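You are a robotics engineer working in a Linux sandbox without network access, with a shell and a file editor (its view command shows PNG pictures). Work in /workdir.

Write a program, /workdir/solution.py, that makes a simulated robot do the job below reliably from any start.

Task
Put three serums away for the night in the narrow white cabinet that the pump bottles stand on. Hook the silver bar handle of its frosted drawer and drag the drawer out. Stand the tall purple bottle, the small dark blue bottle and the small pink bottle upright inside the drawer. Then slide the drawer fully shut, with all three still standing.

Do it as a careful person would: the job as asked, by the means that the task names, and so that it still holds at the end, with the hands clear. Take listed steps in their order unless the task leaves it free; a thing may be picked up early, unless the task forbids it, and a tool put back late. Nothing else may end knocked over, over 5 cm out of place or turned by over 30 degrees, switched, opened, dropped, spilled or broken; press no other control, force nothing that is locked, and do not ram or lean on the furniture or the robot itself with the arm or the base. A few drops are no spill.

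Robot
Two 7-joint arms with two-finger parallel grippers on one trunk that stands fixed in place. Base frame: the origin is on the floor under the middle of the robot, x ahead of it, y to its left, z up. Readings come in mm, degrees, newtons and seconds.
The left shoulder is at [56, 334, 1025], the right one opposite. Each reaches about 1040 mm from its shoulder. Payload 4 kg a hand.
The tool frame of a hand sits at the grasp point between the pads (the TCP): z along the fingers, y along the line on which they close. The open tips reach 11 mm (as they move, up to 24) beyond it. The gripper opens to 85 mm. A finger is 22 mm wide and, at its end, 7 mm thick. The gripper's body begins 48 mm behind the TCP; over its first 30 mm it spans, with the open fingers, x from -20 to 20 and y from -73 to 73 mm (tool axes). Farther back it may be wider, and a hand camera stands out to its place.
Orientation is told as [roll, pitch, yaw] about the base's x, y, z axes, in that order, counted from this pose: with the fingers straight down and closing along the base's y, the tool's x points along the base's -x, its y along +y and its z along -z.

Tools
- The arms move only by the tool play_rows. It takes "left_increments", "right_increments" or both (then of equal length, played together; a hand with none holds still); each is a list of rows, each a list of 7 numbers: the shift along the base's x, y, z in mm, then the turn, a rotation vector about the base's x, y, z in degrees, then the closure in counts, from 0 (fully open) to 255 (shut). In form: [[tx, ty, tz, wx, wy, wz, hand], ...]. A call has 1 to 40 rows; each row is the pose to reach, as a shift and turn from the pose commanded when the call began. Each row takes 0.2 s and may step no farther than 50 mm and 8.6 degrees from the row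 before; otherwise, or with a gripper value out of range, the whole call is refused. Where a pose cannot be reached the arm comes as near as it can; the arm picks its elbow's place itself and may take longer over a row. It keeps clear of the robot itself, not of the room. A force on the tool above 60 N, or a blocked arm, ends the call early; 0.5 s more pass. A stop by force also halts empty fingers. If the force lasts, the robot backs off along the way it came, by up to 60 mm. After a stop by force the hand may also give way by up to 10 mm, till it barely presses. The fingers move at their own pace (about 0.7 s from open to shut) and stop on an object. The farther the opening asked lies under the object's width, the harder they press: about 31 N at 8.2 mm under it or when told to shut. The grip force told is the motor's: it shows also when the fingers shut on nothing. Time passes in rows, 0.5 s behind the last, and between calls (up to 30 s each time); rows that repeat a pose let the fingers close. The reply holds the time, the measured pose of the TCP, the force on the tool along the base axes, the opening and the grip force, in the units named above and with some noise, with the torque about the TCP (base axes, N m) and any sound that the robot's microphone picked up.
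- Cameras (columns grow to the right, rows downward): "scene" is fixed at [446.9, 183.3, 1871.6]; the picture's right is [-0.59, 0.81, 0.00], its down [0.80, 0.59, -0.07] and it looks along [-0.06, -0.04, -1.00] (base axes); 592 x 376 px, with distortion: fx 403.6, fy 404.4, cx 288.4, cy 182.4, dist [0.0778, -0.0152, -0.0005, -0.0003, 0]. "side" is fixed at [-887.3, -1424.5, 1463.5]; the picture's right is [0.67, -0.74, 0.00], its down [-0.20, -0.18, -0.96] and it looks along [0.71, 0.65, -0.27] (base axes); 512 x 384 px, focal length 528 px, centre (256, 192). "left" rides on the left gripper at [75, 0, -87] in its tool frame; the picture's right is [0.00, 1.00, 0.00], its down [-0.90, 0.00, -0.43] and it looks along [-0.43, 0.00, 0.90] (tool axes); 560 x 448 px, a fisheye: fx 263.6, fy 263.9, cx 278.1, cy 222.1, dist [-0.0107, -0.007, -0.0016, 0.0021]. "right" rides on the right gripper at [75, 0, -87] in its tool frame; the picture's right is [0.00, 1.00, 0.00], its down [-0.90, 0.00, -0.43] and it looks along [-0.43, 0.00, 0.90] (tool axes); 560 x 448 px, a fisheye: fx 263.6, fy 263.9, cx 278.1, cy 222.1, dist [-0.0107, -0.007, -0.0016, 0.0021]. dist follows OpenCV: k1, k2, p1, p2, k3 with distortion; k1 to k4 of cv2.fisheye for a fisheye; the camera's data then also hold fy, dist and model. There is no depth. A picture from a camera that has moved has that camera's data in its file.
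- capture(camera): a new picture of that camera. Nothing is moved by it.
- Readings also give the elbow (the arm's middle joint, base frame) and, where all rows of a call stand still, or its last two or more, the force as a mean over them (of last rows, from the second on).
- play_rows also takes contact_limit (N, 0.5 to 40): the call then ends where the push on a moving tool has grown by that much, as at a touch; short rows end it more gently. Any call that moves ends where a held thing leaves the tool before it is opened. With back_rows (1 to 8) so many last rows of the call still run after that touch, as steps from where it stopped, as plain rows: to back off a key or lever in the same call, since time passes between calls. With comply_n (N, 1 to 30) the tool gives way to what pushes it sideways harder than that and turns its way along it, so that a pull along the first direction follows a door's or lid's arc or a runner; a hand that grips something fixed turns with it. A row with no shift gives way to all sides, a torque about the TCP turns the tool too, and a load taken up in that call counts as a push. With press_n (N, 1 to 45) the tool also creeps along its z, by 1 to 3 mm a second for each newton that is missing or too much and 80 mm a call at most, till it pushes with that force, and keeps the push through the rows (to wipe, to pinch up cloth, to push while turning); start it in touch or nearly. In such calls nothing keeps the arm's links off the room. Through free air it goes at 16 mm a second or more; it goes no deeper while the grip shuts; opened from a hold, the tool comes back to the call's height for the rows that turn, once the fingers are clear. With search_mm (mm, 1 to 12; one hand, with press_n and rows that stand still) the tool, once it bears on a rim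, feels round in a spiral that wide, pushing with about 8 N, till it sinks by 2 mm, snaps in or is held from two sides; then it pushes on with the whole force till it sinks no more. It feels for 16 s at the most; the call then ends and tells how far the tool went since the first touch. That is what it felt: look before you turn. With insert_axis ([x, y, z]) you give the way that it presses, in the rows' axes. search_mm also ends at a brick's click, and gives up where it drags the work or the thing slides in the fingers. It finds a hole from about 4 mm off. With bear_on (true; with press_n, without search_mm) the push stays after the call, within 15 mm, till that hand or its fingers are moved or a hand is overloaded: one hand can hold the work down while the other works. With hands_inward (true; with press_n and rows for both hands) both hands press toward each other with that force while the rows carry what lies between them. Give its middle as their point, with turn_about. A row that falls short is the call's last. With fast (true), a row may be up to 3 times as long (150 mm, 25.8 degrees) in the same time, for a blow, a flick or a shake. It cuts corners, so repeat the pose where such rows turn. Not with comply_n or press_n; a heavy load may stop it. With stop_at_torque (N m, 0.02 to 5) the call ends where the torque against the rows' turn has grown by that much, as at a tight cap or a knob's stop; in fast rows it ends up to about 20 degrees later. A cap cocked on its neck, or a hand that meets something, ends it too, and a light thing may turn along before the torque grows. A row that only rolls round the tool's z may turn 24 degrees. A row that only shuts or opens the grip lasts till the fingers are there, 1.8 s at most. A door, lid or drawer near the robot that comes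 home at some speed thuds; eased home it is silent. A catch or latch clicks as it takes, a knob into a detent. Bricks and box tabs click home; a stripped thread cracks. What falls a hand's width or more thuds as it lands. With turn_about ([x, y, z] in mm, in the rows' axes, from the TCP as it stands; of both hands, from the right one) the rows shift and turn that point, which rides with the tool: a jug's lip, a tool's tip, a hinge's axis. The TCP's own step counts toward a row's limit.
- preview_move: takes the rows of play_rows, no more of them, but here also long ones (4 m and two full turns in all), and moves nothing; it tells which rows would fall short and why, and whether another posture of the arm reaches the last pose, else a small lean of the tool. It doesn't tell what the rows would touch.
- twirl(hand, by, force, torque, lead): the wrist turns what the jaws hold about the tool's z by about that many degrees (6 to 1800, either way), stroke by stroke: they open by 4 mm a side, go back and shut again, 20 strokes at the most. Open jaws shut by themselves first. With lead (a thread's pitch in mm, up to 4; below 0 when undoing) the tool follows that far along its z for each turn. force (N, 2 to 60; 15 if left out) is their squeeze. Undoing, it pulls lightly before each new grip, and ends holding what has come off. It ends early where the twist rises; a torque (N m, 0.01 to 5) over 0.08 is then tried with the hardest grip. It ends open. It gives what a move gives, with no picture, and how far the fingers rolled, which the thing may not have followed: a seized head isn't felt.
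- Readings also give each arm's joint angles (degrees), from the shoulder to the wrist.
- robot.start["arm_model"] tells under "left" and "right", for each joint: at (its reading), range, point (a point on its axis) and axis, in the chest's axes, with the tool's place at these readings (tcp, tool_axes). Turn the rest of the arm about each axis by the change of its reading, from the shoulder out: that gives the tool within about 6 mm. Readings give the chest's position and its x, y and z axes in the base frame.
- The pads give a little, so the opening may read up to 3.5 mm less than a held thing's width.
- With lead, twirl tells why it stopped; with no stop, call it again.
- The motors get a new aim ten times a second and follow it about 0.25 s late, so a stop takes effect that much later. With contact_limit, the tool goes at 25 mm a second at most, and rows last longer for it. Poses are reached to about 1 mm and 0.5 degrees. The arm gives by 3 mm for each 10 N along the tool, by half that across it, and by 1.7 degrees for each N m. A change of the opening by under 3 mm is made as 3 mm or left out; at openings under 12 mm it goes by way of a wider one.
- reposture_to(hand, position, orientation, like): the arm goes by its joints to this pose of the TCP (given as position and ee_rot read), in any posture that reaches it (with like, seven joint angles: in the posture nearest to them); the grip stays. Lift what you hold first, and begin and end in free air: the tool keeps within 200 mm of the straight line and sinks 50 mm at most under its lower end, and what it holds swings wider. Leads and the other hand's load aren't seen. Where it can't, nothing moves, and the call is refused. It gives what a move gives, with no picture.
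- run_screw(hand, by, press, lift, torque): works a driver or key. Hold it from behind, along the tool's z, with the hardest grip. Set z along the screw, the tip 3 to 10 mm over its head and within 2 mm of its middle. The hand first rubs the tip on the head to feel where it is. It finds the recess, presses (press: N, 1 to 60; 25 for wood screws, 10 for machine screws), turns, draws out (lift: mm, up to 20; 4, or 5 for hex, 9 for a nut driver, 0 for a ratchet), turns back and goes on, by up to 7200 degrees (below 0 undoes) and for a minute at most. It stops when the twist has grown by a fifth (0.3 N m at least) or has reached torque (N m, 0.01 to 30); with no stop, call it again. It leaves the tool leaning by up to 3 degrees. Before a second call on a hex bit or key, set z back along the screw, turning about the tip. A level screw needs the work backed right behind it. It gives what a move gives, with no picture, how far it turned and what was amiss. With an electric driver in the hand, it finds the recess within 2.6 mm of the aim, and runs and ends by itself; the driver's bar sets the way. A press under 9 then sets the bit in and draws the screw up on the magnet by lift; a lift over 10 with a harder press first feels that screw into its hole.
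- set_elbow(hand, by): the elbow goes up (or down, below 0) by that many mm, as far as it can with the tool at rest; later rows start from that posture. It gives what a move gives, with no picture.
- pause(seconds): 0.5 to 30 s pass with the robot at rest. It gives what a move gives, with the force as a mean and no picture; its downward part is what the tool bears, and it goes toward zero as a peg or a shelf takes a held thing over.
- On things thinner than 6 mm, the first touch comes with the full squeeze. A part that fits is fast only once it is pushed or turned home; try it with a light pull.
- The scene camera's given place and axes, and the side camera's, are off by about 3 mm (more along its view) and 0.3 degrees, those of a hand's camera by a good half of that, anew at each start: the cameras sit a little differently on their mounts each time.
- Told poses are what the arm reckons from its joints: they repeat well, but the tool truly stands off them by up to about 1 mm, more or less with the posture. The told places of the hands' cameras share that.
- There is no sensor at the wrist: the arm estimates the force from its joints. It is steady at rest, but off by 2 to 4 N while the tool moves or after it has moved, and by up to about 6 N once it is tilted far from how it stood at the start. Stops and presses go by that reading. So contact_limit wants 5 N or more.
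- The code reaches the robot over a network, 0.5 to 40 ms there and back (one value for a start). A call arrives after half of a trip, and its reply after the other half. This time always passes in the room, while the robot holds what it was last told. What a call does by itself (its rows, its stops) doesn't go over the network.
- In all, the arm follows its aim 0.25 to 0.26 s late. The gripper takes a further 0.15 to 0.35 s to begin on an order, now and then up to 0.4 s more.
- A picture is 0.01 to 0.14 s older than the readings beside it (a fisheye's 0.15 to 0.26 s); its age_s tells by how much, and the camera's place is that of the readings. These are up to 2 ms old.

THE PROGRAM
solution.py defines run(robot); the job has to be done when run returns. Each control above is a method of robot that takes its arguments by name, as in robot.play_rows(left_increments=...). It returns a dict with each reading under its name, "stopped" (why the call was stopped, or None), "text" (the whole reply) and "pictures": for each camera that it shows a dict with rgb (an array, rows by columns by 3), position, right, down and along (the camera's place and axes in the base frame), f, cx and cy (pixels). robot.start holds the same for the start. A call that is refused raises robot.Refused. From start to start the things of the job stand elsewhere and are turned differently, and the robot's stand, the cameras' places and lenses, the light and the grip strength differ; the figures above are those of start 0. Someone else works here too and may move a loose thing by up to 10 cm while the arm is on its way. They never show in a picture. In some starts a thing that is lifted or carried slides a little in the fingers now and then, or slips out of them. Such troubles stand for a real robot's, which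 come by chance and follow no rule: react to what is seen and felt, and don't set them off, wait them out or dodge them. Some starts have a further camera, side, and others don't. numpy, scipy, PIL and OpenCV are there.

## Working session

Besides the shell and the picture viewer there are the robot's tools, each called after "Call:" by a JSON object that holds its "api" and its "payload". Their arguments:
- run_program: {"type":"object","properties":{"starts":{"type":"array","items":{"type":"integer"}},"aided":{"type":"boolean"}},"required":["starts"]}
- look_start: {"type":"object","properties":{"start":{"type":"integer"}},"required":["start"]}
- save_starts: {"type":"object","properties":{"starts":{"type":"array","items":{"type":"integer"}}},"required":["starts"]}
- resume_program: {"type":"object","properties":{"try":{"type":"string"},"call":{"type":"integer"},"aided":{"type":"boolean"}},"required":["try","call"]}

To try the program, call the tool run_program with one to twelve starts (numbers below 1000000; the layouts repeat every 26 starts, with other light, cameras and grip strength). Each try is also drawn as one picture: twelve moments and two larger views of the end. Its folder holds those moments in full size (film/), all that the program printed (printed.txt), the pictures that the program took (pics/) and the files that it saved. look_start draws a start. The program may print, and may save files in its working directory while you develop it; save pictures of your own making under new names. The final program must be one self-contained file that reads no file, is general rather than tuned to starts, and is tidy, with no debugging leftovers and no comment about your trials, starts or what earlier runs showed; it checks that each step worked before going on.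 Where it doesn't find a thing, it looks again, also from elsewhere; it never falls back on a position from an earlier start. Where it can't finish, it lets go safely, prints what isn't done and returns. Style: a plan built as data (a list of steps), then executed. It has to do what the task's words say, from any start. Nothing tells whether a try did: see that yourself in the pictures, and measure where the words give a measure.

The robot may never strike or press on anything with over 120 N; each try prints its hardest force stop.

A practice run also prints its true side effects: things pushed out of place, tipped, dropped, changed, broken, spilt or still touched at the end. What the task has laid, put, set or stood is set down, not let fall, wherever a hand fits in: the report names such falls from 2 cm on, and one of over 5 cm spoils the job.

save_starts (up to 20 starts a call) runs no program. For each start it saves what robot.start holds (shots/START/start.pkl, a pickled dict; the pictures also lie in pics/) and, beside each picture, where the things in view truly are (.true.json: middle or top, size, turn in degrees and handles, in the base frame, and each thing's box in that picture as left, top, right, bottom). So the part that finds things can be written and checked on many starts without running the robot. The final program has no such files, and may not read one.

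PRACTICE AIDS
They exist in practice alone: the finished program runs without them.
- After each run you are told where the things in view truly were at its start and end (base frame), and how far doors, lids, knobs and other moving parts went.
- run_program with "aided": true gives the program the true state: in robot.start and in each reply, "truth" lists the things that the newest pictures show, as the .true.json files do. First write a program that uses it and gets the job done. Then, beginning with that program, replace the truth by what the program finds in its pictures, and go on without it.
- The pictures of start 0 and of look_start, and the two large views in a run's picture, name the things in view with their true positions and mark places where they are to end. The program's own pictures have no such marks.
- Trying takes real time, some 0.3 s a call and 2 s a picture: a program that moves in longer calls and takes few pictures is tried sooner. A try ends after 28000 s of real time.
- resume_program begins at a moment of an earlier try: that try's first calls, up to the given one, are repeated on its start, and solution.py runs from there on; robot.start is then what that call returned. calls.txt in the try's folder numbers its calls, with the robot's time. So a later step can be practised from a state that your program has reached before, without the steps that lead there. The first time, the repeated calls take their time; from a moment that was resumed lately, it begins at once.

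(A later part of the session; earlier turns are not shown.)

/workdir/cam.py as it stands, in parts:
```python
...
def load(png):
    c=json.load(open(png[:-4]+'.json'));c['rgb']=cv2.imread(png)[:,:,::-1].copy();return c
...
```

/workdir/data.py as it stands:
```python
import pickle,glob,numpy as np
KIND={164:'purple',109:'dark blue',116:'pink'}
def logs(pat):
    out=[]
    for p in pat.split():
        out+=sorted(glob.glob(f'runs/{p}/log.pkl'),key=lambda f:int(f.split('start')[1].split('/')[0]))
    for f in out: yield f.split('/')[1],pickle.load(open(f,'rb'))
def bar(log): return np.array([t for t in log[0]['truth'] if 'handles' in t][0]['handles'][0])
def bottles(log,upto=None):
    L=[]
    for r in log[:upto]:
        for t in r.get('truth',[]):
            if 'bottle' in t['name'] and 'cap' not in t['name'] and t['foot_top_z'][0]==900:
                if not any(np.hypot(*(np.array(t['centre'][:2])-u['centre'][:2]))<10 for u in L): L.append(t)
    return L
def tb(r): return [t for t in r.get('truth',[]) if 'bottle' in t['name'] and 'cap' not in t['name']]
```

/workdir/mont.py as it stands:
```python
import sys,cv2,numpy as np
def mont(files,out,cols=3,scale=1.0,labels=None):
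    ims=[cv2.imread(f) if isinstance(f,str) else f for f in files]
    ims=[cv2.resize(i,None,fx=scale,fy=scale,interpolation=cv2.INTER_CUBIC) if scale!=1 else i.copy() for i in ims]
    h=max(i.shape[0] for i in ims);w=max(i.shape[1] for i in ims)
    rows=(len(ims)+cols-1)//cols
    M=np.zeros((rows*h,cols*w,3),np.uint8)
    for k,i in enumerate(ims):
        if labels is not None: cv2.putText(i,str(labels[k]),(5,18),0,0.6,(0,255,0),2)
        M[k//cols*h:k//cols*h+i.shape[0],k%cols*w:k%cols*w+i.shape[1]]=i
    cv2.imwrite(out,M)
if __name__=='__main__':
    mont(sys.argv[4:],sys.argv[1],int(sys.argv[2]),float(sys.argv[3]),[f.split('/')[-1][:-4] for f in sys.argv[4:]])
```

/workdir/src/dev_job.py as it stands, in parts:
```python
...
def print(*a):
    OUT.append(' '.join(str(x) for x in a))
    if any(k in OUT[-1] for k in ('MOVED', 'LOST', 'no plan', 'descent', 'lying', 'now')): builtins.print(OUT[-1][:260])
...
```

```bash
cd /workdir && ls runs | tail -8 && cat runs/017_start26/out.txt && echo ------- && cat runs/017_start42/out.txt; cat summ.py; cat show.py; cat off.py
```

```text
013_start23
013_start24
013_start25
014_start12
015_start12
016_start12
017_start26
017_start42
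update_bottles 5 views 15 bottles unseen [] frame [689.2  33.2  44.8] [1.2s]
drag_to 320.0 w11.6 [0.0s]
choose purple [ 66. 102. 900.] gap 18 yaw -74 pitch 35 away [-14.  48.  60.] place [103.4 -80.3 717.3] [0.7s]
find purple    [-0.8  1.5  0. ] 1.61 [0.0s]
sight_neighbours purple True [0.1s]
find purple    [-0.9 -1.3  0. ] 1.28 [0.0s]
sight_neighbours purple True [0.1s]
find purple    [-0.6  1.1  0. ] 0.86 [0.0s]
approach purple True [ 64.3 102.2 900. ] q[-6, 24, -19, 112, 57, -12, -40] [0.3s]
sag -0.5 [0.0s]
take purple True w35.4 [0.1s]
   stop set_down stopped in row 23 (left hand): the force on the tool changed by as much as was asked; the commanded pose now l
set_down [ 0.2 -0.6  0.6] [0.0s]
carry purple True q[33, 54, -3, 96, 48, -29, -26] [0.0s]
find purple    [1.3 8.3 0. ] 1.08 [0.0s]
check_drawer q[19, 41, -14, 117, 31, -31, -4] [0.3s]
choose dark blue [ 70.6  44.2 900. ] gap 17 yaw -64 pitch 35 away [ 0.  0. 60.] place [168.6 -50.3 674.5] [1.4s]
find dark blue    [-0.3  0.3  0. ] 1.72 [0.0s]
sight_neighbours dark blue True [0.1s]
find dark blue    [-0.  -0.1  0. ] 1.28 [0.0s]
sight_neighbours dark blue True [0.1s]
find dark blue    [-0.8  0.7  0. ] 1.05 [0.0s]
approach dark blue True [ 70.3  44.4 900. ] q[28, 31, 14, 108, 24, -16, -27] [0.3s]
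sag -3.5 [0.0s]
take dark blue True w29.6 [0.1s]
   stop set_down stopped in row 23 (left hand): the force on the tool changed by as much as was asked; the commanded pose now l
set_down [-0.2 -0.2 -0.1] [0.0s]
carry dark blue True q[64, 61, 33, 104, 5, -32, -37] [0.0s]
find purple    [1.1 8.2 0. ] 1.11 [0.0s]
find dark blue    [1.6 0.3 0. ] 1.83 [0.0s]
check_drawer q[41, 40, 18, 118, 45, -43, -30] [0.3s]
choose pink [ 102. -156.  900.] gap 16 yaw -68 pitch 35 away [ 0.  0. 60.] place [106.  -17.5 674.5] [1.5s]
find pink    [-3.1 -0.7  0. ] 1.88 [0.0s]
sight_neighbours pink True [0.1s]
find pink    [0.1 0.2 0. ] 1.24 [0.0s]
sight_neighbours pink True [0.1s]
find pink    [-0.5  0.6  0. ] 1.19 [0.0s]
approach pink True [  98.9 -156.5  900. ] q[7, 58, -37, 62, 76, 22, -52] [0.4s]
sag -2.0 [0.0s]
take pink True w29.2 [0.1s]
   stop set_down stopped in row 23 (left hand): the force on the tool changed by as much as was asked; the commanded pose now l
set_down [-0.2 -0.1 -0.3] [0.0s]
carry pink True q[17, 59, -18, 103, 49, -30, -4] [0.0s]
find pink    [1.5 1.6 0. ] 0.91 [0.0s]
find purple    [1.2 7.4 0. ] 0.87 [0.0s]
find dark blue    [ 1.6 -0.   0. ] 1.84 [0.0s]
check_drawer q[8, 44, -29, 117, 17, -27, 16] [0.3s]
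drag_to 7.1 w11.6 [0.0s]
drag_to -0.7 w11.6 [0.0s]
-------
update_bottles 5 views 14 bottles unseen [] frame [793.2  69.3  44.7] [1.2s]
drag_to 318.8 w11.9 [0.0s]
choose purple [ 66. -60. 900.] gap 16 yaw -26 pitch 25 away [ 0.  0. 60.] place [103.5 -79.8 716.4] [0.5s]
find purple    [-1.  -3.8  0. ] 1.79 [0.0s]
sight_neighbours purple True [0.1s]
find purple    [-0.6  0.2  0. ] 0.91 [0.0s]
sight_neighbours purple True [0.1s]
find purple    [-1.5  0.1  0. ] 1.46 [0.0s]
approach purple True [ 65.  -63.8 900. ] q[52, 67, 61, 53, -3, 31, -59] [0.3s]
sag -0.5 [0.0s]
take purple True w34.8 [0.1s]
   stop set_down stopped in row 23 (left hand): the force on the tool changed by as much as was asked; the commanded pose now l
set_down [0.  0.3 0.3] [0.0s]
carry purple True q[1, 72, -44, 83, 46, -16, 12] [0.0s]
find purple    [1.7 8.2 0. ] 0.93 [0.0s]
check_drawer q[-6, 53, -40, 100, 34, -11, 12] [0.3s]
choose dark blue [111.  -6. 900.] gap 16 yaw -58 pitch 35 away [ 0.  0. 60.] place [168.6 -50.3 674.5] [1.2s]
find dark blue    [ 0.2 -2.5  0. ] 1.16 [0.0s]
sight_neighbours dark blue True [0.1s]
find dark blue    [0.2 0.5 0. ] 1.18 [0.0s]
sight_neighbours dark blue True [0.1s]
find dark blue    [-1.2 -0.2  0. ] 1.06 [0.0s]
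approach dark blue True [111.4  -8.  900. ] q[7, 48, -10, 73, 47, 7, -41] [0.4s]
sag -2.0 [0.0s]
take dark blue True w29.6 [0.1s]
   stop set_down stopped in row 23 (left hand): the force on the tool changed by as much as was asked; the commanded pose now l
set_down [-0.1 -0.6  0.7] [0.0s]
carry dark blue True q[51, 64, 33, 91, 25, -30, -50] [0.0s]
find dark blue    [1.7 1.  0. ] 1.71 [0.0s]
find purple    [2.2 9.2 0. ] 0.85 [0.0s]
check_drawer q[31, 46, 20, 102, 64, -44, -45] [0.3s]
choose pink [  83.3 -143.4  900. ] gap 16 yaw -64 pitch 30 away [ 0.  0. 60.] place [106.1 -17.3 674.1] [1.2s]
find pink    [0.5 0.3 0. ] 1.53 [0.0s]
sight_neighbours pink True [0.1s]
find pink    [-0.1 -0.2  0. ] 1.16 [0.0s]
sight_neighbours pink True [0.1s]
find pink    [-0.4  0.4  0. ] 1.51 [0.0s]
approach pink True [  83.8 -143.3  900. ] q[8, 66, -33, 45, 65, 19, -39] [0.4s]
sag -0.5 [0.0s]
take pink True w29.6 [0.1s]
   stop set_down stopped in row 23 (left hand): the force on the tool changed by as much as was asked; the commanded pose now l
set_down [ 1.1 -0.1  0.4] [0.0s]
carry pink True q[-11, 81, -58, 86, 72, -1, 6] [0.0s]
find pink    [1.4 1.7 0. ] 0.96 [0.0s]
find dark blue    [1.4 0.6 0. ] 1.78 [0.0s]
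find purple    [2.  9.2 0. ] 0.77 [0.0s]
check_drawer q[-8, 55, -43, 100, 21, -10, 26] [0.3s]
drag_to 10.0 w11.6 [0.0s]
   stop drag_to stopped in row 9 (right hand): the force on the tool changed by as much as was asked; the commanded pose now l
drag_to -0.1 w11.6 [0.0s]
import pickle,json,glob,numpy as np,sys,os
for i in sorted(int(d) for d in os.listdir('shots')):
    s=pickle.load(open(f'shots/{i}/start.pkl','rb'))
    th=json.load(open(f'shots/{i}/pics/000_scene.true.json'))['things']
    print(i,list(s['pictures']),'L',s['left_position'],s['left_ee_rot'],'R',s['right_position'],s['right_ee_rot'],s['chest position'],'scene',s['pictures']['scene']['position'],s['pictures']['scene']['f'],s['pictures']['scene']['rgb'].shape,s['pictures']['left']['rgb'].shape,s['pictures']['left']['f'])
    for t in th:
        if 'handles' in t: print('    ',t['centre'],t['handles'],t['axis'],t['now'],t['shut_open'],'box' in t)
        else: print('    ',t['name'],t['centre'],t['size'],t['yaw'],t['foot_top_z'],'box' in t)
import sys,pickle,re
from mont import mont
log=pickle.load(open(sys.argv[1]+'/log.pkl','rb'));pat=sys.argv[2];cols=int(sys.argv[3]) if len(sys.argv)>3 else 4;sc=float(sys.argv[4]) if len(sys.argv)>4 else 0.8
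ims=[];lab=[]
for i,r in enumerate(log):
    for k,c in r.get('pictures',{}).items():
        t=f"{i} {r['tag']} {k}"
        if re.search(pat,t): ims.append(c['rgb'][:,:,::-1].copy());lab.append(t)
print(lab);mont(ims,'tmp/m.png',cols,sc,lab)
import os,time
exec(''.join(open(f'src/{f}').read() for f in sorted(os.listdir('src')) if f[0].isdigit() and f<'60'))
import data
from data import bar,bottles,tb,KIND; from mont import mont
np.set_printoptions(precision=1, suppress=True, linewidth=200)
H={'purple':164,'dark blue':109,'pink':116}
def tool_pose(pic):
    C=np.array([pic['right'],pic['down'],pic['along']]).T
    T=np.array([[0,1,0],[-0.902,0,-0.431],[-0.431,0,0.902]]).T;T=T/np.linalg.norm(T,axis=0)
    A=C@T.T
    return Pose(np.array(pic['position'])-A@[75,0,-87],A)
CAL={}
def logs(p):
    for name,log in data.logs(p):
        f=Frame(*bar(log)[:2],45);CAL.clear()
        for r in log[1:]:
            if not r.get('pictures'): continue
            c=list(r['pictures'])[0]
            if c in('left','right'):
                r['base']=Pose(f.to_base(r['pose'][0]),f.axes@r['pose'][1]) if 'pose' in r else tool_pose(r['pictures'][c])
                if c not in CAL: CAL[c]=View(r['pictures'][c]).mount_error(r['base'])
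        yield name,log
def mk(r,cam=None):
    cam=cam or list(r['pictures'])[0];v=View(r['pictures'][cam])
    if cam in('left','right'): v.position+=r['base'].axes@CAL[cam];v.mask_hand(r['base'],r.get('opening',85))
    return v
def tagged(log,*tags): return [r for r in log if r['tag'] in tags]
def sight(r,f): 
    v=mk(r);return Sight(v,f,white_of(v,f,TOP_GRID[::7]))
def truth_bottles(log,f,upto=None):
    return [(f.from_base(np.r_[t['centre'][:2],900]),t['size'][2]) for t in bottles(log,upto)]
def peak(g,s,pw=0.85):
    w=np.maximum(s-pw*s.max(),0);return (w@g)/w.sum(),s.max()
```

```bash
cd /workdir && python show.py runs/017_start26 check_drawer 3 1.0 && cat runs/017_start26/printed.txt | tail -5; ls runs/017_start26; cat data.py mont.py; python - <<'E'
import pickle,numpy as np
log=pickle.load(open('runs/017_start26/log.pkl','rb'))
for r in log[1:]:
    print(r['tag'],r['base'][0].round(),r['opening'],np.round(r['q']))
print(log[-1]['truth'])
E
```

```text
['11 check_drawer left', '12 check_drawer left', '13 check_drawer left', '18 check_drawer left', '19 check_drawer left', '20 check_drawer left', '25 check_drawer left', '26 check_drawer left', '27 check_drawer left']
The three serums stand in the drawer, and it is shut.
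calls.txt
film
film.png
log.pkl
out.txt
pics
printed.txt
solution.py
import pickle,glob,numpy as np
KIND={164:'purple',109:'dark blue',116:'pink'}
def logs(pat):
    out=[]
    for p in pat.split():
        out+=sorted(glob.glob(f'runs/{p}/log.pkl'),key=lambda f:int(f.split('start')[1].split('/')[0]))
    for f in out: yield f.split('/')[1],pickle.load(open(f,'rb'))
def bar(log): return np.array([t for t in log[0]['truth'] if 'handles' in t][0]['handles'][0])
def bottles(log,upto=None):
    L=[]
    for r in log[:upto]:
        for t in r.get('truth',[]):
            if 'bottle' in t['name'] and 'cap' not in t['name'] and t['foot_top_z'][0]==900:
                if not any(np.hypot(*(np.array(t['centre'][:2])-u['centre'][:2]))<10 for u in L): L.append(t)
    return L
def tb(r): return [t for t in r.get('truth',[]) if 'bottle' in t['name'] and 'cap' not in t['name']]
import sys,cv2,numpy as np
def mont(files,out,cols=3,scale=1.0,labels=None):
    ims=[cv2.imread(f) if isinstance(f,str) else f for f in files]
    ims=[cv2.resize(i,None,fx=scale,fy=scale,interpolation=cv2.INTER_CUBIC) if scale!=1 else i.copy() for i in ims]
    h=max(i.shape[0] for i in ims);w=max(i.shape[1] for i in ims)
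    rows=(len(ims)+cols-1)//cols
    M=np.zeros((rows*h,cols*w,3),np.uint8)
    for k,i in enumerate(ims):
        if labels is not None: cv2.putText(i,str(labels[k]),(5,18),0,0.6,(0,255,0),2)
        M[k//cols*h:k//cols*h+i.shape[0],k%cols*w:k%cols*w+i.shape[1]]=i
    cv2.imwrite(out,M)
if __name__=='__main__':
    mont(sys.argv[4:],sys.argv[1],int(sys.argv[2]),float(sys.argv[3]),[f.split('/')[-1][:-4] for f in sys.argv[4:]])
 [ 580.  380. 1200.] 85.3 [ -91.   45. -111.  110.   56.   26.  -16.]
 [ 600. -270. 1200.] 85.3 [ -82.   31. -102.  110.   46.   14.  -16.]
 [ 620.  175. 1190.] 85.3 [-54.  22. -87.  99.  51.  30. -35.]
 [ 575.   20. 1140.] 85.3 [ 19.  14. -23. 117. -32. -26.  31.]
 [ 707. -130. 1130.] 85.3 [-45.  63. -88.  92.  31.  14.  34.]
 [597. -59. 750.] 85.3 [-20.  83. -40. 119.  28. -56.  47.]
sight_neighbours purple [ 589.  193. 1130.] 53.0 [-64.  26. -91. 111.  51.  18. -27.]
sight_neighbours purple [ 658.  155. 1120.] 53.0 [-41.  30. -72. 101.  56.  19. -31.]
approach purple [ 658.  154. 1015.] 53.0 [ -6.  24. -19. 112.  57. -12. -40.]
take purple [ 659.  154. 1064.] 35.4 [-30.  27. -54. 107.  71.   6. -48.]
check_drawer [494. -34. 800.] 59.8 [ 27.  70.  -8. 134.  12. -95.  13.]
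check_drawer [481. -20. 859.] 59.8 [ 26.  47. -10. 139.   7. -66.   9.]
check_drawer [547. -65. 880.] 59.8 [ 19.  41. -14. 117.  31. -31.  -4.]
sight_neighbours dark blue [ 628.  142. 1071.] 45.9 [ 20.  12.   3. 114.  37.  -3. -37.]
sight_neighbours dark blue [ 703.  116. 1061.] 45.9 [ 14.  23.  -5. 101.  38.   2. -36.]
approach dark blue [703. 115. 972.] 45.9 [ 28.  31.  14. 108.  24. -16. -27.]
take dark blue [ 704.  116. 1021.] 29.6 [ 22.  26.   5. 105.  29.  -7. -29.]
check_drawer [494. -33. 800.] 59.5 [ 48.  70.  16. 134.   7. -99. -13.]
check_drawer [481. -19. 860.] 59.5 [ 49.  47.  21. 139.  18. -70. -15.]
check_drawer [547. -66. 880.] 59.5 [ 41.  40.  18. 118.  45. -43. -30.]
sight_neighbours pink [ 793.   27. 1071.] 46.2 [  0.  43. -43.  75.  70.  26. -50.]
sight_neighbours pink [ 865.   -6. 1061.] 46.2 [  6.  55. -47.  53.  66.  34. -36.]
approach pink [865.  -6. 971.] 46.2 [  7.  58. -37.  62.  76.  22. -52.]
take pink [ 865.   -6. 1021.] 29.2 [  6.  56. -42.  58.  70.  28. -43.]
check_drawer [494. -33. 800.] 59.8 [ 15.  74. -23. 133.  15. -90.  28.]
check_drawer [481. -19. 859.] 59.8 [ 14.  51. -28. 138.   0. -66.  25.]
check_drawer [547. -66. 880.] 59.8 [  8.  44. -29. 117.  17. -27.  16.]
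[{'name': 'serum cabinet drawer', 'centre': [603.0, -54.0, 647.0], 'handles': [[463.0, -194.0, 655.0]], 'moves': 'slides', 'axis': [-0.71, -0.71, 0.0], 'now': 319.8, 'shut_open': [0.0, 330.0]}, {'name': 'serum bottle', 'centre': [594.0, -180.0, 685.0], 'size': [37.0, 37.0, 164.0], 'yaw': 12.0, 'tilt': 0, 'foot_top_z': [603.0, 767.0]}, {'name': 'serum cabinet drawer inside', 'top': [634.0, -24.0, 603.0], 'size': [240.0, 380.0], 'yaw': -45.0}, {'name': 'serum bottle', 'centre': [621.0, -112.0, 658.0], 'size': [30.0, 30.0, 109.0], 'yaw': -145.0, 'tilt': 0, 'foot_top_z': [603.0, 712.0]}, {'name': 'serum bottle', 'centre': [551.0, -134.0, 661.0], 'size': [30.0, 30.0, 116.0], 'yaw': -111.0, 'tilt': 0, 'foot_top_z': [603.0, 719.0]}, {'name': 'serum bottle cap', 'centre': [594.0, -180.0, 754.0], 'size': [37.0, 37.0, 48.0], 'yaw': 11.0, 'tilt': 0, 'foot_top_z': [730.0, 778.0]}, {'name': 'serum bottle cap', 'centre': [621.0, -112.0, 703.0], 'size': [30.0, 30.0, 32.0], 'yaw': -145.0, 'tilt': 0, 'foot_top_z': [687.0, 719.0]}, {'name': 'hydra serum box', 'centre': [625.0, 11.0, 693.0], 'size': [45.0, 45.0, 180.0], 'yaw': -48.0, 'tilt': 0, 'foot_top_z': [603.0, 783.0]}, {'name': 'firming serum box', 'centre': [583.0, 52.0, 693.0], 'size': [45.0, 45.0, 180.0], 'yaw': -42.0, 'tilt': 0, 'foot_top_z': [603.0, 783.0]}, {'name': 'calm serum box', 'centre': [669.0, -31.0, 693.0], 'size': [45.0, 45.0, 180.0], 'yaw': -43.0, 'tilt': 0, 'foot_top_z': [603.0, 783.0]}, {'name': 'daily toner box', 'centre': [710.0, -75.0, 693.0], 'size': [45.0, 45.0, 180.0], 'yaw': -46.0, 'tilt': 0, 'foot_top_z': [603.0, 783.0]}, {'name': 'hydra serum box', 'centre': [685.0, 70.0, 693.0], 'size': [45.0, 45.0, 180.0], 'yaw': -47.0, 'tilt': 0, 'foot_top_z': [603.0, 783.0]}, {'name': 'calm serum box', 'centre': [728.0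, 28.0, 693.0], 'size': [45.0, 45.0, 180.0], 'yaw': -48.0, 'tilt': 0, 'foot_top_z': [603.0, 783.0]}, {'name': 'firming serum box', 'centre': [644.0, 114.0, 693.0], 'size': [45.0, 45.0, 180.0], 'yaw': -45.0, 'tilt': 0, 'foot_top_z': [603.0, 783.0]}, {'name': 'daily toner box', 'centre': [770.0, -13.0, 693.0], 'size': [45.0, 45.0, 180.0], 'yaw': -47.0, 'tilt': 0, 'foot_top_z': [603.0, 783.0]}, {'name': 'serum bottle', 'centre': [745.0, 209.0, 959.0], 'size': [30.0, 30.0, 118.0], 'yaw': -55.0, 'tilt': 0, 'foot_top_z': [900.0, 1018.0]}]
```

View /workdir/tmp/m.png

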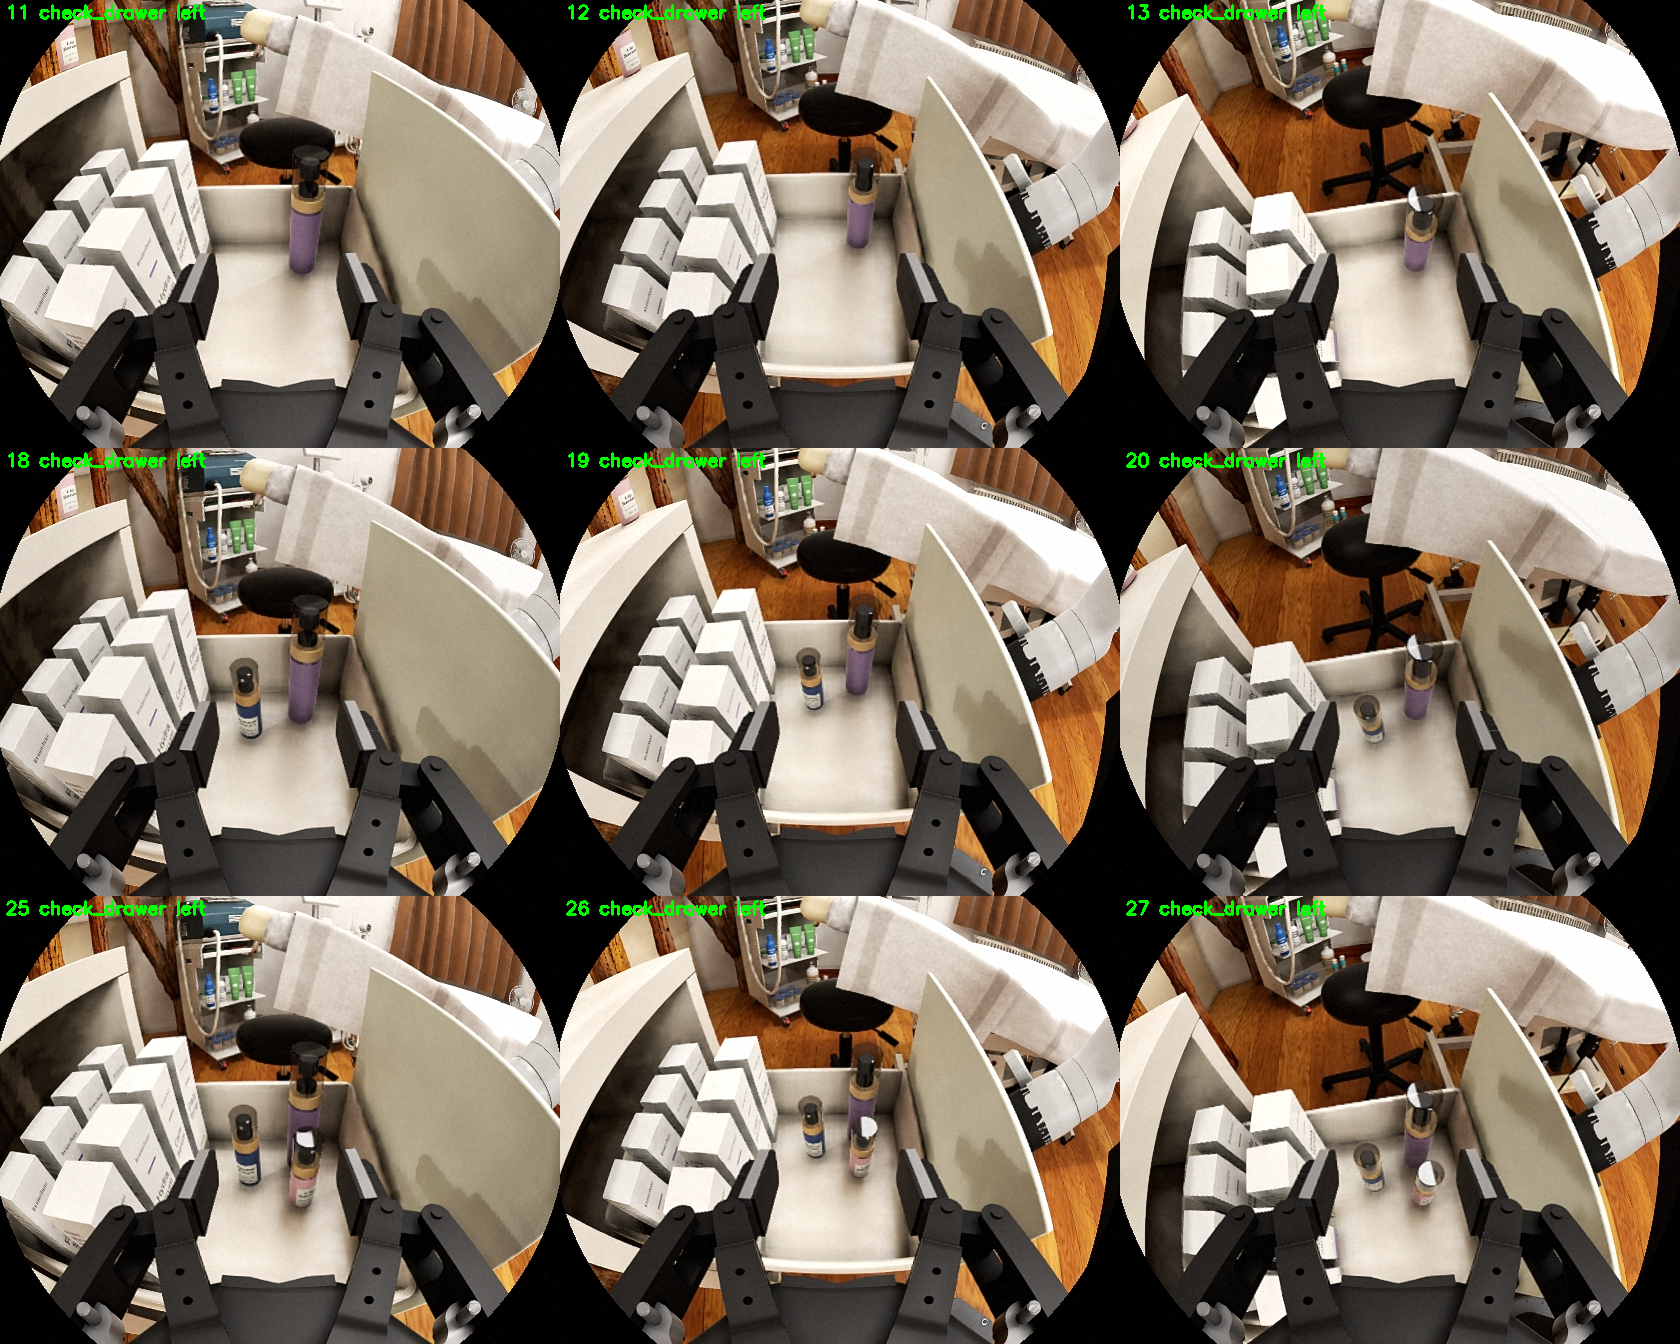

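Call:
{"api": "run_program", "payload": {"starts": [6,9,12,13,14,15,16,23,25,32,35,38], "aided": true}}

```text
start 6: the program ran to its end; ended at 250 s after 145 calls; force stops 0; side effects: none; picture: runs/018_start6/film.png
truly, at the start (base frame, mm): serum cabinet drawer middle [900.0, 172.0, 647.0], slid to 0.0 (shut 0.0, open 330.0); serum bottle middle [846.0, 3.0, 982.0], turned -114.0 degrees; serum bottle middle [864.0, 129.0, 955.0], turned -135.0 degrees; serum bottle middle [938.0, 2.0, 958.0], turned 106.0 degrees
truly, at the end (base frame, mm): serum cabinet drawer middle [900.0, 172.0, 647.0], slid to -0.0 (shut 0.0, open 330.0); serum bottle middle [889.0, 45.0, 685.0], turned -152.0 degrees; serum cabinet drawer inside top [931.0, 202.0, 603.0], turned -45.0 degrees; serum bottle middle [916.0, 114.0, 658.0], turned -158.0 degrees; serum bottle middle [847.0, 90.0, 661.0], turned 59.0 degrees; serum bottle cap middle [889.0, 45.0, 754.0], turned -152.0 degrees; serum bottle cap middle [916.0, 114.0, 703.0], turned -158.0 degrees; hydra serum box middle [922.0, 238.0, 693.0], turned -47.0 degrees; calm serum box middle [965.0, 195.0, 693.0], turned -43.0 degrees; firming serum box middle [880.0, 279.0, 693.0], turned -42.0 degrees; daily toner box middle [1007.0, 151.0, 693.0], turned -46.0 degrees; serum bottle cap middle [899.0, 303.0, 1016.0], turned -53.0 degrees; serum bottle middle [903.0, 223.0, 959.0], turned -55.0 degrees; hydra serum box middle [982.0, 296.0, 693.0], turned -47.0 degrees; calm serum box middle [1024.0, 255.0, 693.0], turned -48.0 degrees; daily toner box middle [1067.0, 214.0, 693.0], turned -47.0 degrees
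truly, parts that move: serum cabinet drawer slides from 0 (shut) to 330 (open) mm: 0 at the start, 0 to 321.7 on the way, -0 at the end; backrest release lever turns from 0 (shut) to 25 (open) degrees: -0 at the start, -0 to -0 on the way, -0 at the end
The three serums stand in the drawer, and it is shut.

start 9: the program ran to its end; ended at 174 s after 104 calls; force stops 0; side effects: none; picture: runs/018_start9/film.png
truly, at the start (base frame, mm): serum cabinet drawer middle [900.0, 172.0, 647.0], slid to 0.0 (shut 0.0, open 330.0); serum bottle middle [817.0, 174.0, 982.0], turned 109.0 degrees; serum bottle middle [853.0, 118.0, 955.0], turned -135.0 degrees; serum bottle middle [863.0, -16.0, 958.0], turned -125.0 degrees; serum bottle cap middle [817.0, 174.0, 1051.0], turned 109.0 degrees; serum bottle cap middle [853.0, 118.0, 1000.0], turned -135.0 degrees
truly, at the end (base frame, mm): serum cabinet drawer middle [673.0, -55.0, 647.0], slid to 321.0 (shut 0.0, open 330.0); serum bottle middle [667.0, -180.0, 685.0], turned 74.0 degrees; serum cabinet drawer inside top [704.0, -25.0, 603.0], turned -45.0 degrees; serum bottle middle [712.0, -95.0, 658.0], turned -113.0 degrees; serum bottle middle [863.0, -16.0, 958.0], turned -125.0 degrees; serum bottle cap middle [667.0, -180.0, 755.0], turned 85.0 degrees; serum bottle cap middle [712.0, -95.0, 703.0], turned -113.0 degrees; hydra serum box middle [695.0, 11.0, 693.0], turned -47.0 degrees; firming serum box middle [653.0, 52.0, 693.0], turned -42.0 degrees; calm serum box middle [738.0, -32.0, 693.0], turned -43.0 degrees; daily toner box middle [780.0, -76.0, 693.0], turned -46.0 degrees; hydra serum box middle [755.0, 69.0, 693.0], turned -47.0 degrees; calm serum box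 middle [798.0, 28.0, 693.0], turned -48.0 degrees; firming serum box middle [714.0, 113.0, 693.0], turned -45.0 degrees; daily toner box middle [840.0, -13.0, 693.0], turned -47.0 degrees; serum bottle middle [892.0, 212.0, 959.0], turned -55.0 degrees
truly, parts that move: serum cabinet drawer slides from 0 (shut) to 330 (open) mm: 0 at the start, 0 to 321 on the way, 321 at the end; backrest release lever turns from 0 (shut) to 25 (open) degrees: -0 at the start, -0 to -0 on the way, -0 at the end
Stopped: the dark blue bottle is not seen standing in the drawer. Not done: stand the second serum in the drawer; stand the third serum in the drawer; slide the drawer shut; take the hand off the bar.

start 12: the program ran to its end; ended at 254 s after 149 calls; force stops 0; side effects: none; picture: runs/018_start12/film.png
truly, at the start (base frame, mm): serum cabinet drawer middle [900.0, 243.0, 647.0], slid to 0.0 (shut 0.0, open 330.0); serum bottle middle [737.0, 239.0, 982.0], turned 84.0 degrees; serum bottle middle [787.0, 122.0, 955.0], turned -135.0 degrees; serum bottle middle [873.0, 148.0, 958.0], turned 133.0 degrees; serum bottle cap middle [737.0, 239.0, 1051.0], turned 84.0 degrees; serum bottle cap middle [787.0, 122.0, 1000.0], turned -135.0 degrees; serum bottle cap middle [822.0, 296.0, 1016.0], turned -53.0 degrees; serum bottle middle [826.0, 217.0, 959.0], turned -55.0 degrees
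truly, at the end (base frame, mm): serum cabinet drawer middle [900.0, 243.0, 647.0], slid to 0.0 (shut 0.0, open 330.0); serum bottle middle [890.0, 118.0, 685.0], turned 32.0 degrees; serum cabinet drawer inside top [930.0, 273.0, 603.0], turned -45.0 degrees; serum bottle middle [917.0, 186.0, 658.0], turned -148.0 degrees; serum bottle middle [846.0, 166.0, 661.0], turned 29.0 degrees; serum bottle cap middle [890.0, 118.0, 754.0], turned 32.0 degrees; serum bottle cap middle [917.0, 186.0, 703.0], turned -148.0 degrees; serum bottle middle [826.0, 217.0, 959.0], turned -55.0 degrees; hydra serum box middle [922.0, 308.0, 693.0], turned -47.0 degrees; serum bottle cap middle [822.0, 296.0, 1016.0], turned -53.0 degrees; calm serum box middle [965.0, 266.0, 693.0], turned -43.0 degrees; firming serum box middle [880.0, 349.0, 693.0], turned -42.0 degrees; daily toner box middle [1007.0, 222.0, 693.0], turned -46.0 degrees; serum bottle middle [914.0, 199.0, 966.0], turned -41.0 degrees; serum bottle middle [822.0, 296.0, 963.0], turned -53.0 degrees; serum bottle middle [885.0, 246.0, 965.0], turned -57.0 degrees
truly, parts that move: serum cabinet drawer slides from 0 (shut) to 330 (open) mm: 0 at the start, 0 to 320.4 on the way, 0 at the end; backrest release lever turns from 0 (shut) to 25 (open) degrees: -0 at the start, -0 to -0 on the way, -0 at the end
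The three serums stand in the drawer, and it is shut.

start 13: the program ran to its end; ended at 248 s after 145 calls; force stops 0; side effects: none; picture: runs/018_start13/film.png
truly, at the start (base frame, mm): serum cabinet drawer middle [900.0, 101.0, 647.0], slid to 0.0 (shut 0.0, open 330.0); serum bottle middle [892.0, -90.0, 982.0], turned -17.0 degrees; serum bottle middle [860.0, 54.0, 955.0], turned -135.0 degrees; serum bottle middle [738.0, 33.0, 958.0], turned -170.0 degrees
truly, at the end (base frame, mm): serum cabinet drawer middle [900.0, 101.0, 647.0], slid to -0.0 (shut 0.0, open 330.0); serum bottle middle [889.0, -24.0, 685.0], turned -51.0 degrees; serum cabinet drawer inside top [931.0, 132.0, 603.0], turned -45.0 degrees; serum bottle middle [916.0, 46.0, 658.0], turned -122.0 degrees; serum bottle middle [845.0, 23.0, 661.0], turned 144.0 degrees; serum bottle cap middle [889.0, -24.0, 754.0], turned -51.0 degrees; serum bottle cap middle [916.0, 46.0, 703.0], turned -122.0 degrees; hydra serum box middle [922.0, 167.0, 693.0], turned -47.0 degrees; calm serum box middle [965.0, 124.0, 693.0], turned -43.0 degrees; firming serum box middle [880.0, 208.0, 693.0], turned -42.0 degrees; daily toner box middle [1007.0, 81.0, 693.0], turned -46.0 degrees; serum bottle middle [899.0, 148.0, 959.0], turned -55.0 degrees; serum bottle cap middle [895.0, 228.0, 1016.0], turned -53.0 degrees; hydra serum box middle [982.0, 226.0, 693.0], turned -47.0 degrees; calm serum box middle [1025.0, 184.0, 693.0], turned -48.0 degrees; firming serum box middle [941.0, 269.0, 693.0], turned -45.0 degrees
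truly, parts that move: serum cabinet drawer slides from 0 (shut) to 330 (open) mm: 0 at the start, 0 to 320.2 on the way, -0 at the end; backrest release lever turns from 0 (shut) to 25 (open) degrees: -0 at the start, -0 to -0 on the way, -0 at the end
The three serums stand in the drawer, and it is shut.

start 14: the program ran to its end; ended at 275 s after 164 calls; force stops 0; side effects: none; picture: runs/018_start14/film.png
truly, at the start (base frame, mm): serum cabinet drawer middle [900.0, 172.0, 647.0], slid to 0.0 (shut 0.0, open 330.0); serum bottle middle [880.0, 84.0, 982.0], turned 86.0 degrees; serum bottle middle [790.0, 55.0, 955.0], turned -135.0 degrees; serum bottle middle [882.0, -47.0, 958.0], turned -91.0 degrees
truly, at the end (base frame, mm): serum cabinet drawer middle [672.0, -56.0, 647.0], slid to 322.6 (shut 0.0, open 330.0); serum bottle middle [687.0, -98.0, 685.0], turned 34.0 degrees; serum cabinet drawer inside top [702.0, -26.0, 603.0], turned -45.0 degrees; serum bottle middle [660.0, -166.0, 658.0], turned -176.0 degrees; serum bottle middle [617.0, -135.0, 661.0], turned -135.0 degrees; serum bottle cap middle [687.0, -98.0, 754.0], turned 34.0 degrees; serum bottle cap middle [660.0, -166.0, 703.0], turned -176.0 degrees; hydra serum box middle [694.0, 9.0, 693.0], turned -47.0 degrees; firming serum box middle [652.0, 51.0, 693.0], turned -42.0 degrees; calm serum box middle [737.0, -33.0, 693.0], turned -43.0 degrees; daily toner box middle [779.0, -77.0, 693.0], turned -46.0 degrees; hydra serum box middle [754.0, 68.0, 693.0], turned -47.0 degrees; firming serum box middle [713.0, 112.0, 693.0], turned -45.0 degrees; calm serum box middle [796.0, 27.0, 693.0], turned -48.0 degrees; daily toner box middle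 [839.0, -15.0, 693.0], turned -47.0 degrees; serum bottle middle [829.0, 149.0, 959.0], turned -55.0 degrees
truly, parts that move: serum cabinet drawer slides from 0 (shut) to 330 (open) mm: 0 at the start, 0 to 322.6 on the way, 322.6 at the end; backrest release lever turns from 0 (shut) to 25 (open) degrees: -0 at the start, -0 to -0 on the way, -0 at the end
Stopped: the pink bottle is not seen standing in the drawer. Not done: stand the third serum in the drawer; slide the drawer shut; take the hand off the bar.

start 15: the program ran to its end; ended at 254 s after 146 calls; force stops 0; side effects: none; picture: runs/018_start15/film.png
truly, at the start (base frame, mm): serum cabinet drawer middle [900.0, 101.0, 647.0], slid to 0.0 (shut 0.0, open 330.0); serum bottle middle [682.0, 106.0, 982.0], turned 128.0 degrees; serum bottle middle [863.0, 57.0, 955.0], turned -135.0 degrees; serum bottle middle [963.0, -49.0, 958.0], turned 27.0 degrees; serum bottle cap middle [682.0, 106.0, 1051.0], turned 128.0 degrees
truly, at the end (base frame, mm): serum cabinet drawer middle [900.0, 101.0, 647.0], slid to -0.0 (shut 0.0, open 330.0); serum bottle middle [890.0, -25.0, 685.0], turned 86.0 degrees; serum cabinet drawer inside top [931.0, 132.0, 603.0], turned -45.0 degrees; serum bottle middle [917.0, 44.0, 658.0], turned -144.0 degrees; serum bottle middle [854.0, 15.0, 661.0], turned -20.0 degrees; serum bottle cap middle [890.0, -25.0, 754.0], turned 86.0 degrees; serum bottle cap middle [917.0, 44.0, 703.0], turned -144.0 degrees; hydra serum box middle [922.0, 167.0, 693.0], turned -48.0 degrees; calm serum box middle [965.0, 124.0, 693.0], turned -43.0 degrees; firming serum box middle [880.0, 208.0, 693.0], turned -42.0 degrees; daily toner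 box middle [1007.0, 80.0, 693.0], turned -46.0 degrees; serum bottle middle [902.0, 151.0, 959.0], turned -55.0 degrees; hydra serum box middle [982.0, 226.0, 693.0], turned -47.0 degrees; calm serum box middle [1025.0, 184.0, 693.0], turned -48.0 degrees; serum bottle cap middle [898.0, 231.0, 1016.0], turned -53.0 degrees; daily toner box middle [1067.0, 143.0, 693.0], turned -47.0 degrees
truly, parts that move: serum cabinet drawer slides from 0 (shut) to 330 (open) mm: 0 at the start, 0 to 321.1 on the way, -0 at the end; backrest release lever turns from 0 (shut) to 25 (open) degrees: -0 at the start, -0 to -0 on the way, -0 at the end
The three serums stand in the drawer, and it is shut.

start 16: the program ran to its end; ended at 252 s after 149 calls; force stops 0; side effects: none; picture: runs/018_start16/film.png
truly, at the start (base frame, mm): serum cabinet drawer middle [935.0, 207.0, 647.0], slid to 0.0 (shut 0.0, open 330.0); serum bottle middle [883.0, 70.0, 982.0], turned 151.0 degrees; serum bottle middle [877.0, 141.0, 955.0], turned -135.0 degrees; serum bottle middle [952.0, 26.0, 958.0], turned 163.0 degrees
truly, at the end (base frame, mm): serum cabinet drawer middle [935.0, 207.0, 647.0], slid to -0.0 (shut 0.0, open 330.0); serum bottle middle [925.0, 83.0, 685.0], turned 72.0 degrees; serum cabinet drawer inside top [966.0, 238.0, 603.0], turned -45.0 degrees; serum bottle middle [948.0, 152.0, 658.0], turned -158.0 degrees; serum bottle middle [882.0, 128.0, 661.0], turned 117.0 degrees; serum bottle cap middle [925.0, 83.0, 754.0], turned 72.0 degrees; serum bottle cap middle [948.0, 152.0, 703.0], turned -157.0 degrees; hydra serum box middle [958.0, 273.0, 693.0], turned -48.0 degrees; calm serum box middle [1001.0, 230.0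, 693.0], turned -43.0 degrees; firming serum box middle [915.0, 314.0, 693.0], turned -42.0 degrees; daily toner box middle [1042.0, 186.0, 693.0], turned -46.0 degrees; serum bottle middle [916.0, 235.0, 959.0], turned -55.0 degrees; serum bottle cap middle [912.0, 315.0, 1016.0], turned -53.0 degrees; hydra serum box middle [1017.0, 332.0, 693.0], turned -47.0 degrees; serum bottle middle [1004.0, 218.0, 966.0], turned -41.0 degrees; calm serum box middle [1060.0, 290.0, 693.0], turned -48.0 degrees
truly, parts that move: serum cabinet drawer slides from 0 (shut) to 330 (open) mm: 0 at the start, 0 to 321.3 on the way, -0 at the end; backrest release lever turns from 0 (shut) to 25 (open) degrees: -0 at the start, -0 to -0 on the way, -0 at the end
The three serums stand in the drawer, and it is shut.

start 23: the program ran to its end; ended at 254 s after 149 calls; force stops 0; side effects: none; picture: runs/018_start23/film.png
truly, at the start (base frame, mm): serum cabinet drawer middle [935.0, 136.0, 647.0], slid to 0.0 (shut 0.0, open 330.0); serum bottle middle [974.0, 37.0, 982.0], turned -50.0 degrees; serum bottle middle [891.0, 85.0, 955.0], turned -135.0 degrees; serum bottle middle [851.0, 110.0, 958.0], turned 53.0 degrees
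truly, at the end (base frame, mm): serum cabinet drawer middle [935.0, 136.0, 647.0], slid to -0.0 (shut 0.0, open 330.0); serum bottle middle [925.0, 14.0, 685.0], turned -106.0 degrees; serum cabinet drawer inside top [966.0, 167.0, 603.0], turned -45.0 degrees; serum bottle middle [883.0, 57.0, 658.0], turned 172.0 degrees; serum bottle middle [953.0, 79.0, 661.0], turned 59.0 degrees; serum bottle cap middle [883.0, 57.0, 703.0], turned 172.0 degrees; serum bottle cap middle [925.0, 14.0, 754.0], turned -106.0 degrees; hydra serum box middle [958.0, 202.0, 693.0], turned -48.0 degrees; calm serum box middle [1001.0, 159.0, 693.0], turned -43.0 degrees; daily toner box middle [1042.0, 116.0, 693.0], turned -46.0 degrees; firming serum box middle [915.0, 243.0, 693.0], turned -42.0 degrees; serum bottle middle [930.0, 179.0, 959.0], turned -55.0 degrees; hydra serum box middle [1017.0, 261.0, 693.0], turned -47.0 degrees; calm serum box middle [1060.0, 219.0, 693.0], turned -48.0 degrees; daily toner box middle [1103.0, 178.0, 693.0], turned -47.0 degrees; firming serum box middle [977.0, 305.0, 693.0], turned -45.0 degrees
truly, parts that move: serum cabinet drawer slides from 0 (shut) to 330 (open) mm: 0 at the start, 0 to 321.7 on the way, -0 at the end; backrest release lever turns from 0 (shut) to 25 (open) degrees: -0 at the start, -0 to -0 on the way, -0 at the end
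The three serums stand in the drawer, and it is shut.

start 25: the program ran to its end; ended at 274 s after 175 calls; force stops 0; side effects: serum tipped; picture: runs/018_start25/film.png
truly, at the start (base frame, mm): serum cabinet drawer middle [865.0, 207.0, 647.0], slid to 0.0 (shut 0.0, open 330.0); serum bottle middle [812.0, 184.0, 982.0], turned -154.0 degrees; serum bottle middle [750.0, 141.0, 955.0], turned -135.0 degrees; serum bottle middle [861.0, 42.0, 958.0], turned -6.0 degrees; serum bottle cap middle [750.0, 141.0, 1000.0], turned -135.0 degrees; serum bottle cap middle [785.0, 315.0, 1016.0], turned -53.0 degrees; serum bottle cap middle [812.0, 184.0, 1051.0], turned -154.0 degrees; serum bottle middle [788.0, 236.0, 959.0], turned -55.0 degrees; serum bottle middle [785.0, 315.0, 963.0], turned -53.0 degrees
truly, at the end (base frame, mm): serum cabinet drawer middle [637.0, -20.0, 647.0], slid to 321.7 (shut 0.0, open 330.0); serum bottle middle [628.0, -149.0, 685.0], turned 108.0 degrees; serum cabinet drawer inside top [668.0, 10.0, 603.0], turned -45.0 degrees; serum bottle middle [622.0, 97.0, 797.0], turned 102.0 degrees; serum bottle middle [653.0, -77.0, 661.0], turned -15.0 degrees; serum bottle cap middle [628.0, -149.0, 754.0], turned 108.0 degrees; serum bottle cap middle [785.0, 315.0, 1016.0], turned -53.0 degrees; hydra serum box middle [660.0, 45.0, 693.0], turned -48.0 degrees; calm serum box middle [703.0, 3.0, 693.0], turned -43.0 degrees; firming serum box middle [614.0, 87.0, 693.0], turned -39.0 degrees; daily toner box middle [744.0, -41.0, 693.0], turned -46.0 degrees; cleanser bottle cap middle [873.0, 389.0, 1053.0], turned -41.0 degrees; serum bottle middle [785.0, 315.0, 963.0], turned -53.0 degrees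; serum bottle middle [788.0, 236.0, 959.0], turned -55.0 degrees; serum bottle cap middle [909.0, 433.0, 1048.0], turned -50.0 degrees; cleanser bottle middle [873.0, 389.0, 984.0], turned -41.0 degrees
truly, parts that move: serum cabinet drawer slides from 0 (shut) to 330 (open) mm: 0 at the start, 0 to 321.7 on the way, 321.7 at the end; backrest release lever turns from 0 (shut) to 25 (open) degrees: -0 at the start, -0 to -0 on the way, -0 at the end
look_again  [2.2s]
recover  [2.2s]
look_again  [1.9s]
Stopped: no serum is in sight that stands where the fingers have room. Not done: stand the third serum in the drawer; slide the drawer shut; take the hand off the bar.

start 32: the program ran to its end; ended at 233 s after 140 calls; force stops 0; side effects: none; picture: runs/018_start32/film.png
truly, at the start (base frame, mm): serum cabinet drawer middle [900.0, 172.0, 647.0], slid to 0.0 (shut 0.0, open 330.0); serum bottle middle [846.0, 3.0, 982.0], turned -114.0 degrees; serum bottle middle [864.0, 129.0, 955.0], turned -135.0 degrees; serum bottle middle [938.0, 1.0, 958.0], turned 106.0 degrees
truly, at the end (base frame, mm): serum cabinet drawer middle [673.0, -56.0, 647.0], slid to 321.8 (shut 0.0, open 330.0); serum bottle middle [663.0, -180.0, 685.0], turned -151.0 degrees; serum cabinet drawer inside top [703.0, -25.0, 603.0], turned -45.0 degrees; serum bottle middle [690.0, -110.0, 658.0], turned -150.0 degrees; serum bottle middle [621.0, -134.0, 661.0], turned 58.0 degrees; serum bottle cap middle [663.0, -180.0, 754.0], turned -151.0 degrees; serum bottle cap middle [690.0, -110.0, 703.0], turned -150.0 degrees; hydra serum box middle [695.0, 10.0, 693.0], turned -48.0 degrees; firming serum box middle [652.0, 51.0, 693.0], turned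 -42.0 degrees; calm serum box middle [738.0, -33.0, 693.0], turned -43.0 degrees; daily toner box middle [780.0, -76.0, 693.0], turned -46.0 degrees; hydra serum box middle [754.0, 69.0, 693.0], turned -47.0 degrees; firming serum box middle [714.0, 112.0, 693.0], turned -45.0 degrees; calm serum box middle [797.0, 27.0, 693.0], turned -48.0 degrees; daily toner box middle [840.0, -14.0, 693.0], turned -47.0 degrees; serum bottle middle [903.0, 223.0, 959.0], turned -55.0 degrees
truly, parts that move: serum cabinet drawer slides from 0 (shut) to 330 (open) mm: 0 at the start, 0 to 321.9 on the way, 321.8 at the end; backrest release lever turns from 0 (shut) to 25 (open) degrees: -0 at the start, -0 to -0 on the way, -0 at the end
Stopped: the pink bottle is not seen standing in the drawer. Not done: stand the third serum in the drawer; slide the drawer shut; take the hand off the bar.

start 35: the program ran to its end; ended at 250 s after 145 calls; force stops 0; side effects: none; picture: runs/018_start35/film.png
truly, at the start (base frame, mm): serum cabinet drawer middle [900.0, 172.0, 647.0], slid to 0.0 (shut 0.0, open 330.0); serum bottle middle [817.0, 174.0, 982.0], turned 108.0 degrees; serum bottle middle [853.0, 118.0, 955.0], turned -135.0 degrees; serum bottle middle [863.0, -16.0, 958.0], turned -125.0 degrees
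truly, at the end (base frame, mm): serum cabinet drawer middle [900.0, 172.0, 647.0], slid to -0.0 (shut 0.0, open 330.0); serum bottle middle [892.0, 46.0, 685.0], turned 75.0 degrees; serum cabinet drawer inside top [931.0, 202.0, 603.0], turned -45.0 degrees; serum bottle middle [919.0, 115.0, 658.0], turned -148.0 degrees; serum bottle middle [849.0, 93.0, 661.0], turned -171.0 degrees; serum bottle cap middle [892.0, 46.0, 754.0], turned 75.0 degrees; serum bottle cap middle [919.0, 115.0, 703.0], turned -148.0 degrees; hydra serum box middle [922.0, 237.0, 693.0], turned -48.0 degrees; calm serum box middle [965.0, 195.0, 693.0], turned -43.0 degrees; firming serum box middle [880.0, 279.0, 693.0], turned -42.0 degrees; daily toner box middle [1007.0, 151.0, 693.0], turned -46.0 degrees; serum bottle middle [892.0, 212.0, 959.0], turned -55.0 degrees; serum bottle cap middle [889.0, 292.0, 1016.0], turned -53.0 degrees; hydra serum box middle [982.0, 296.0, 693.0], turned -47.0 degrees; calm serum box middle [1025.0, 254.0, 693.0], turned -48.0 degrees; serum bottle middle [889.0, 292.0, 963.0], turned -53.0 degrees
truly, parts that move: serum cabinet drawer slides from 0 (shut) to 330 (open) mm: 0 at the start, 0 to 319.9 on the way, -0 at the end; backrest release lever turns from 0 (shut) to 25 (open) degrees: -0 at the start, -0 to -0 on the way, -0 at the end
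The three serums stand in the drawer, and it is shut.

start 38: the program ran to its end; ended at 235 s after 143 calls; force stops 0; side effects: none; picture: runs/018_start38/film.png
truly, at the start (base frame, mm): serum cabinet drawer middle [900.0, 243.0, 647.0], slid to 0.0 (shut 0.0, open 330.0); serum bottle middle [737.0, 239.0, 982.0], turned 84.0 degrees; serum bottle middle [787.0, 122.0, 955.0], turned -135.0 degrees; serum bottle middle [873.0, 148.0, 958.0], turned 133.0 degrees; serum bottle cap middle [737.0, 239.0, 1051.0], turned 84.0 degrees; serum bottle cap middle [787.0, 122.0, 1000.0], turned -135.0 degrees
truly, at the end (base frame, mm): serum cabinet drawer middle [674.0, 16.0, 647.0], slid to 320.3 (shut 0.0, open 330.0); serum bottle middle [662.0, -111.0, 685.0], turned 30.0 degrees; serum bottle middle [689.0, -41.0, 658.0], turned -149.0 degrees; serum bottle middle [619.0, -66.0, 661.0], turned 29.0 degrees; serum bottle cap middle [662.0, -111.0, 754.0], turned 30.0 degrees; serum bottle cap middle [689.0, -41.0, 703.0], turned -149.0 degrees; hydra serum box middle [696.0, 82.0, 693.0], turned -47.0 degrees; firming serum box middle [653.0, 123.0, 693.0], turned -42.0 degrees; calm serum box middle [739.0, 39.0, 693.0], turned -43.0 degrees; daily toner box middle [781.0, -5.0, 693.0], turned -46.0 degrees; hydra serum box middle [755.0, 141.0, 693.0], turned -47.0 degrees; firming serum box middle [715.0, 184.0, 693.0], turned -45.0 degrees; calm serum box middle [798.0, 99.0, 693.0], turned -48.0 degrees; daily toner box middle [841.0, 58.0, 693.0], turned -47.0 degrees; serum bottle middle [826.0, 217.0, 959.0], turned -55.0 degrees; serum bottle middle [822.0, 296.0, 963.0], turned -53.0 degrees
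truly, parts that move: serum cabinet drawer slides from 0 (shut) to 330 (open) mm: 0 at the start, 0 to 320.3 on the way, 320.3 at the end; backrest release lever turns from 0 (shut) to 25 (open) degrees: -0 at the start, -0 to -0 on the way, -0 at the end
Stopped: the pink bottle is not seen standing in the drawer. Not done: stand the third serum in the drawer; slide the drawer shut; take the hand off the bar.
```

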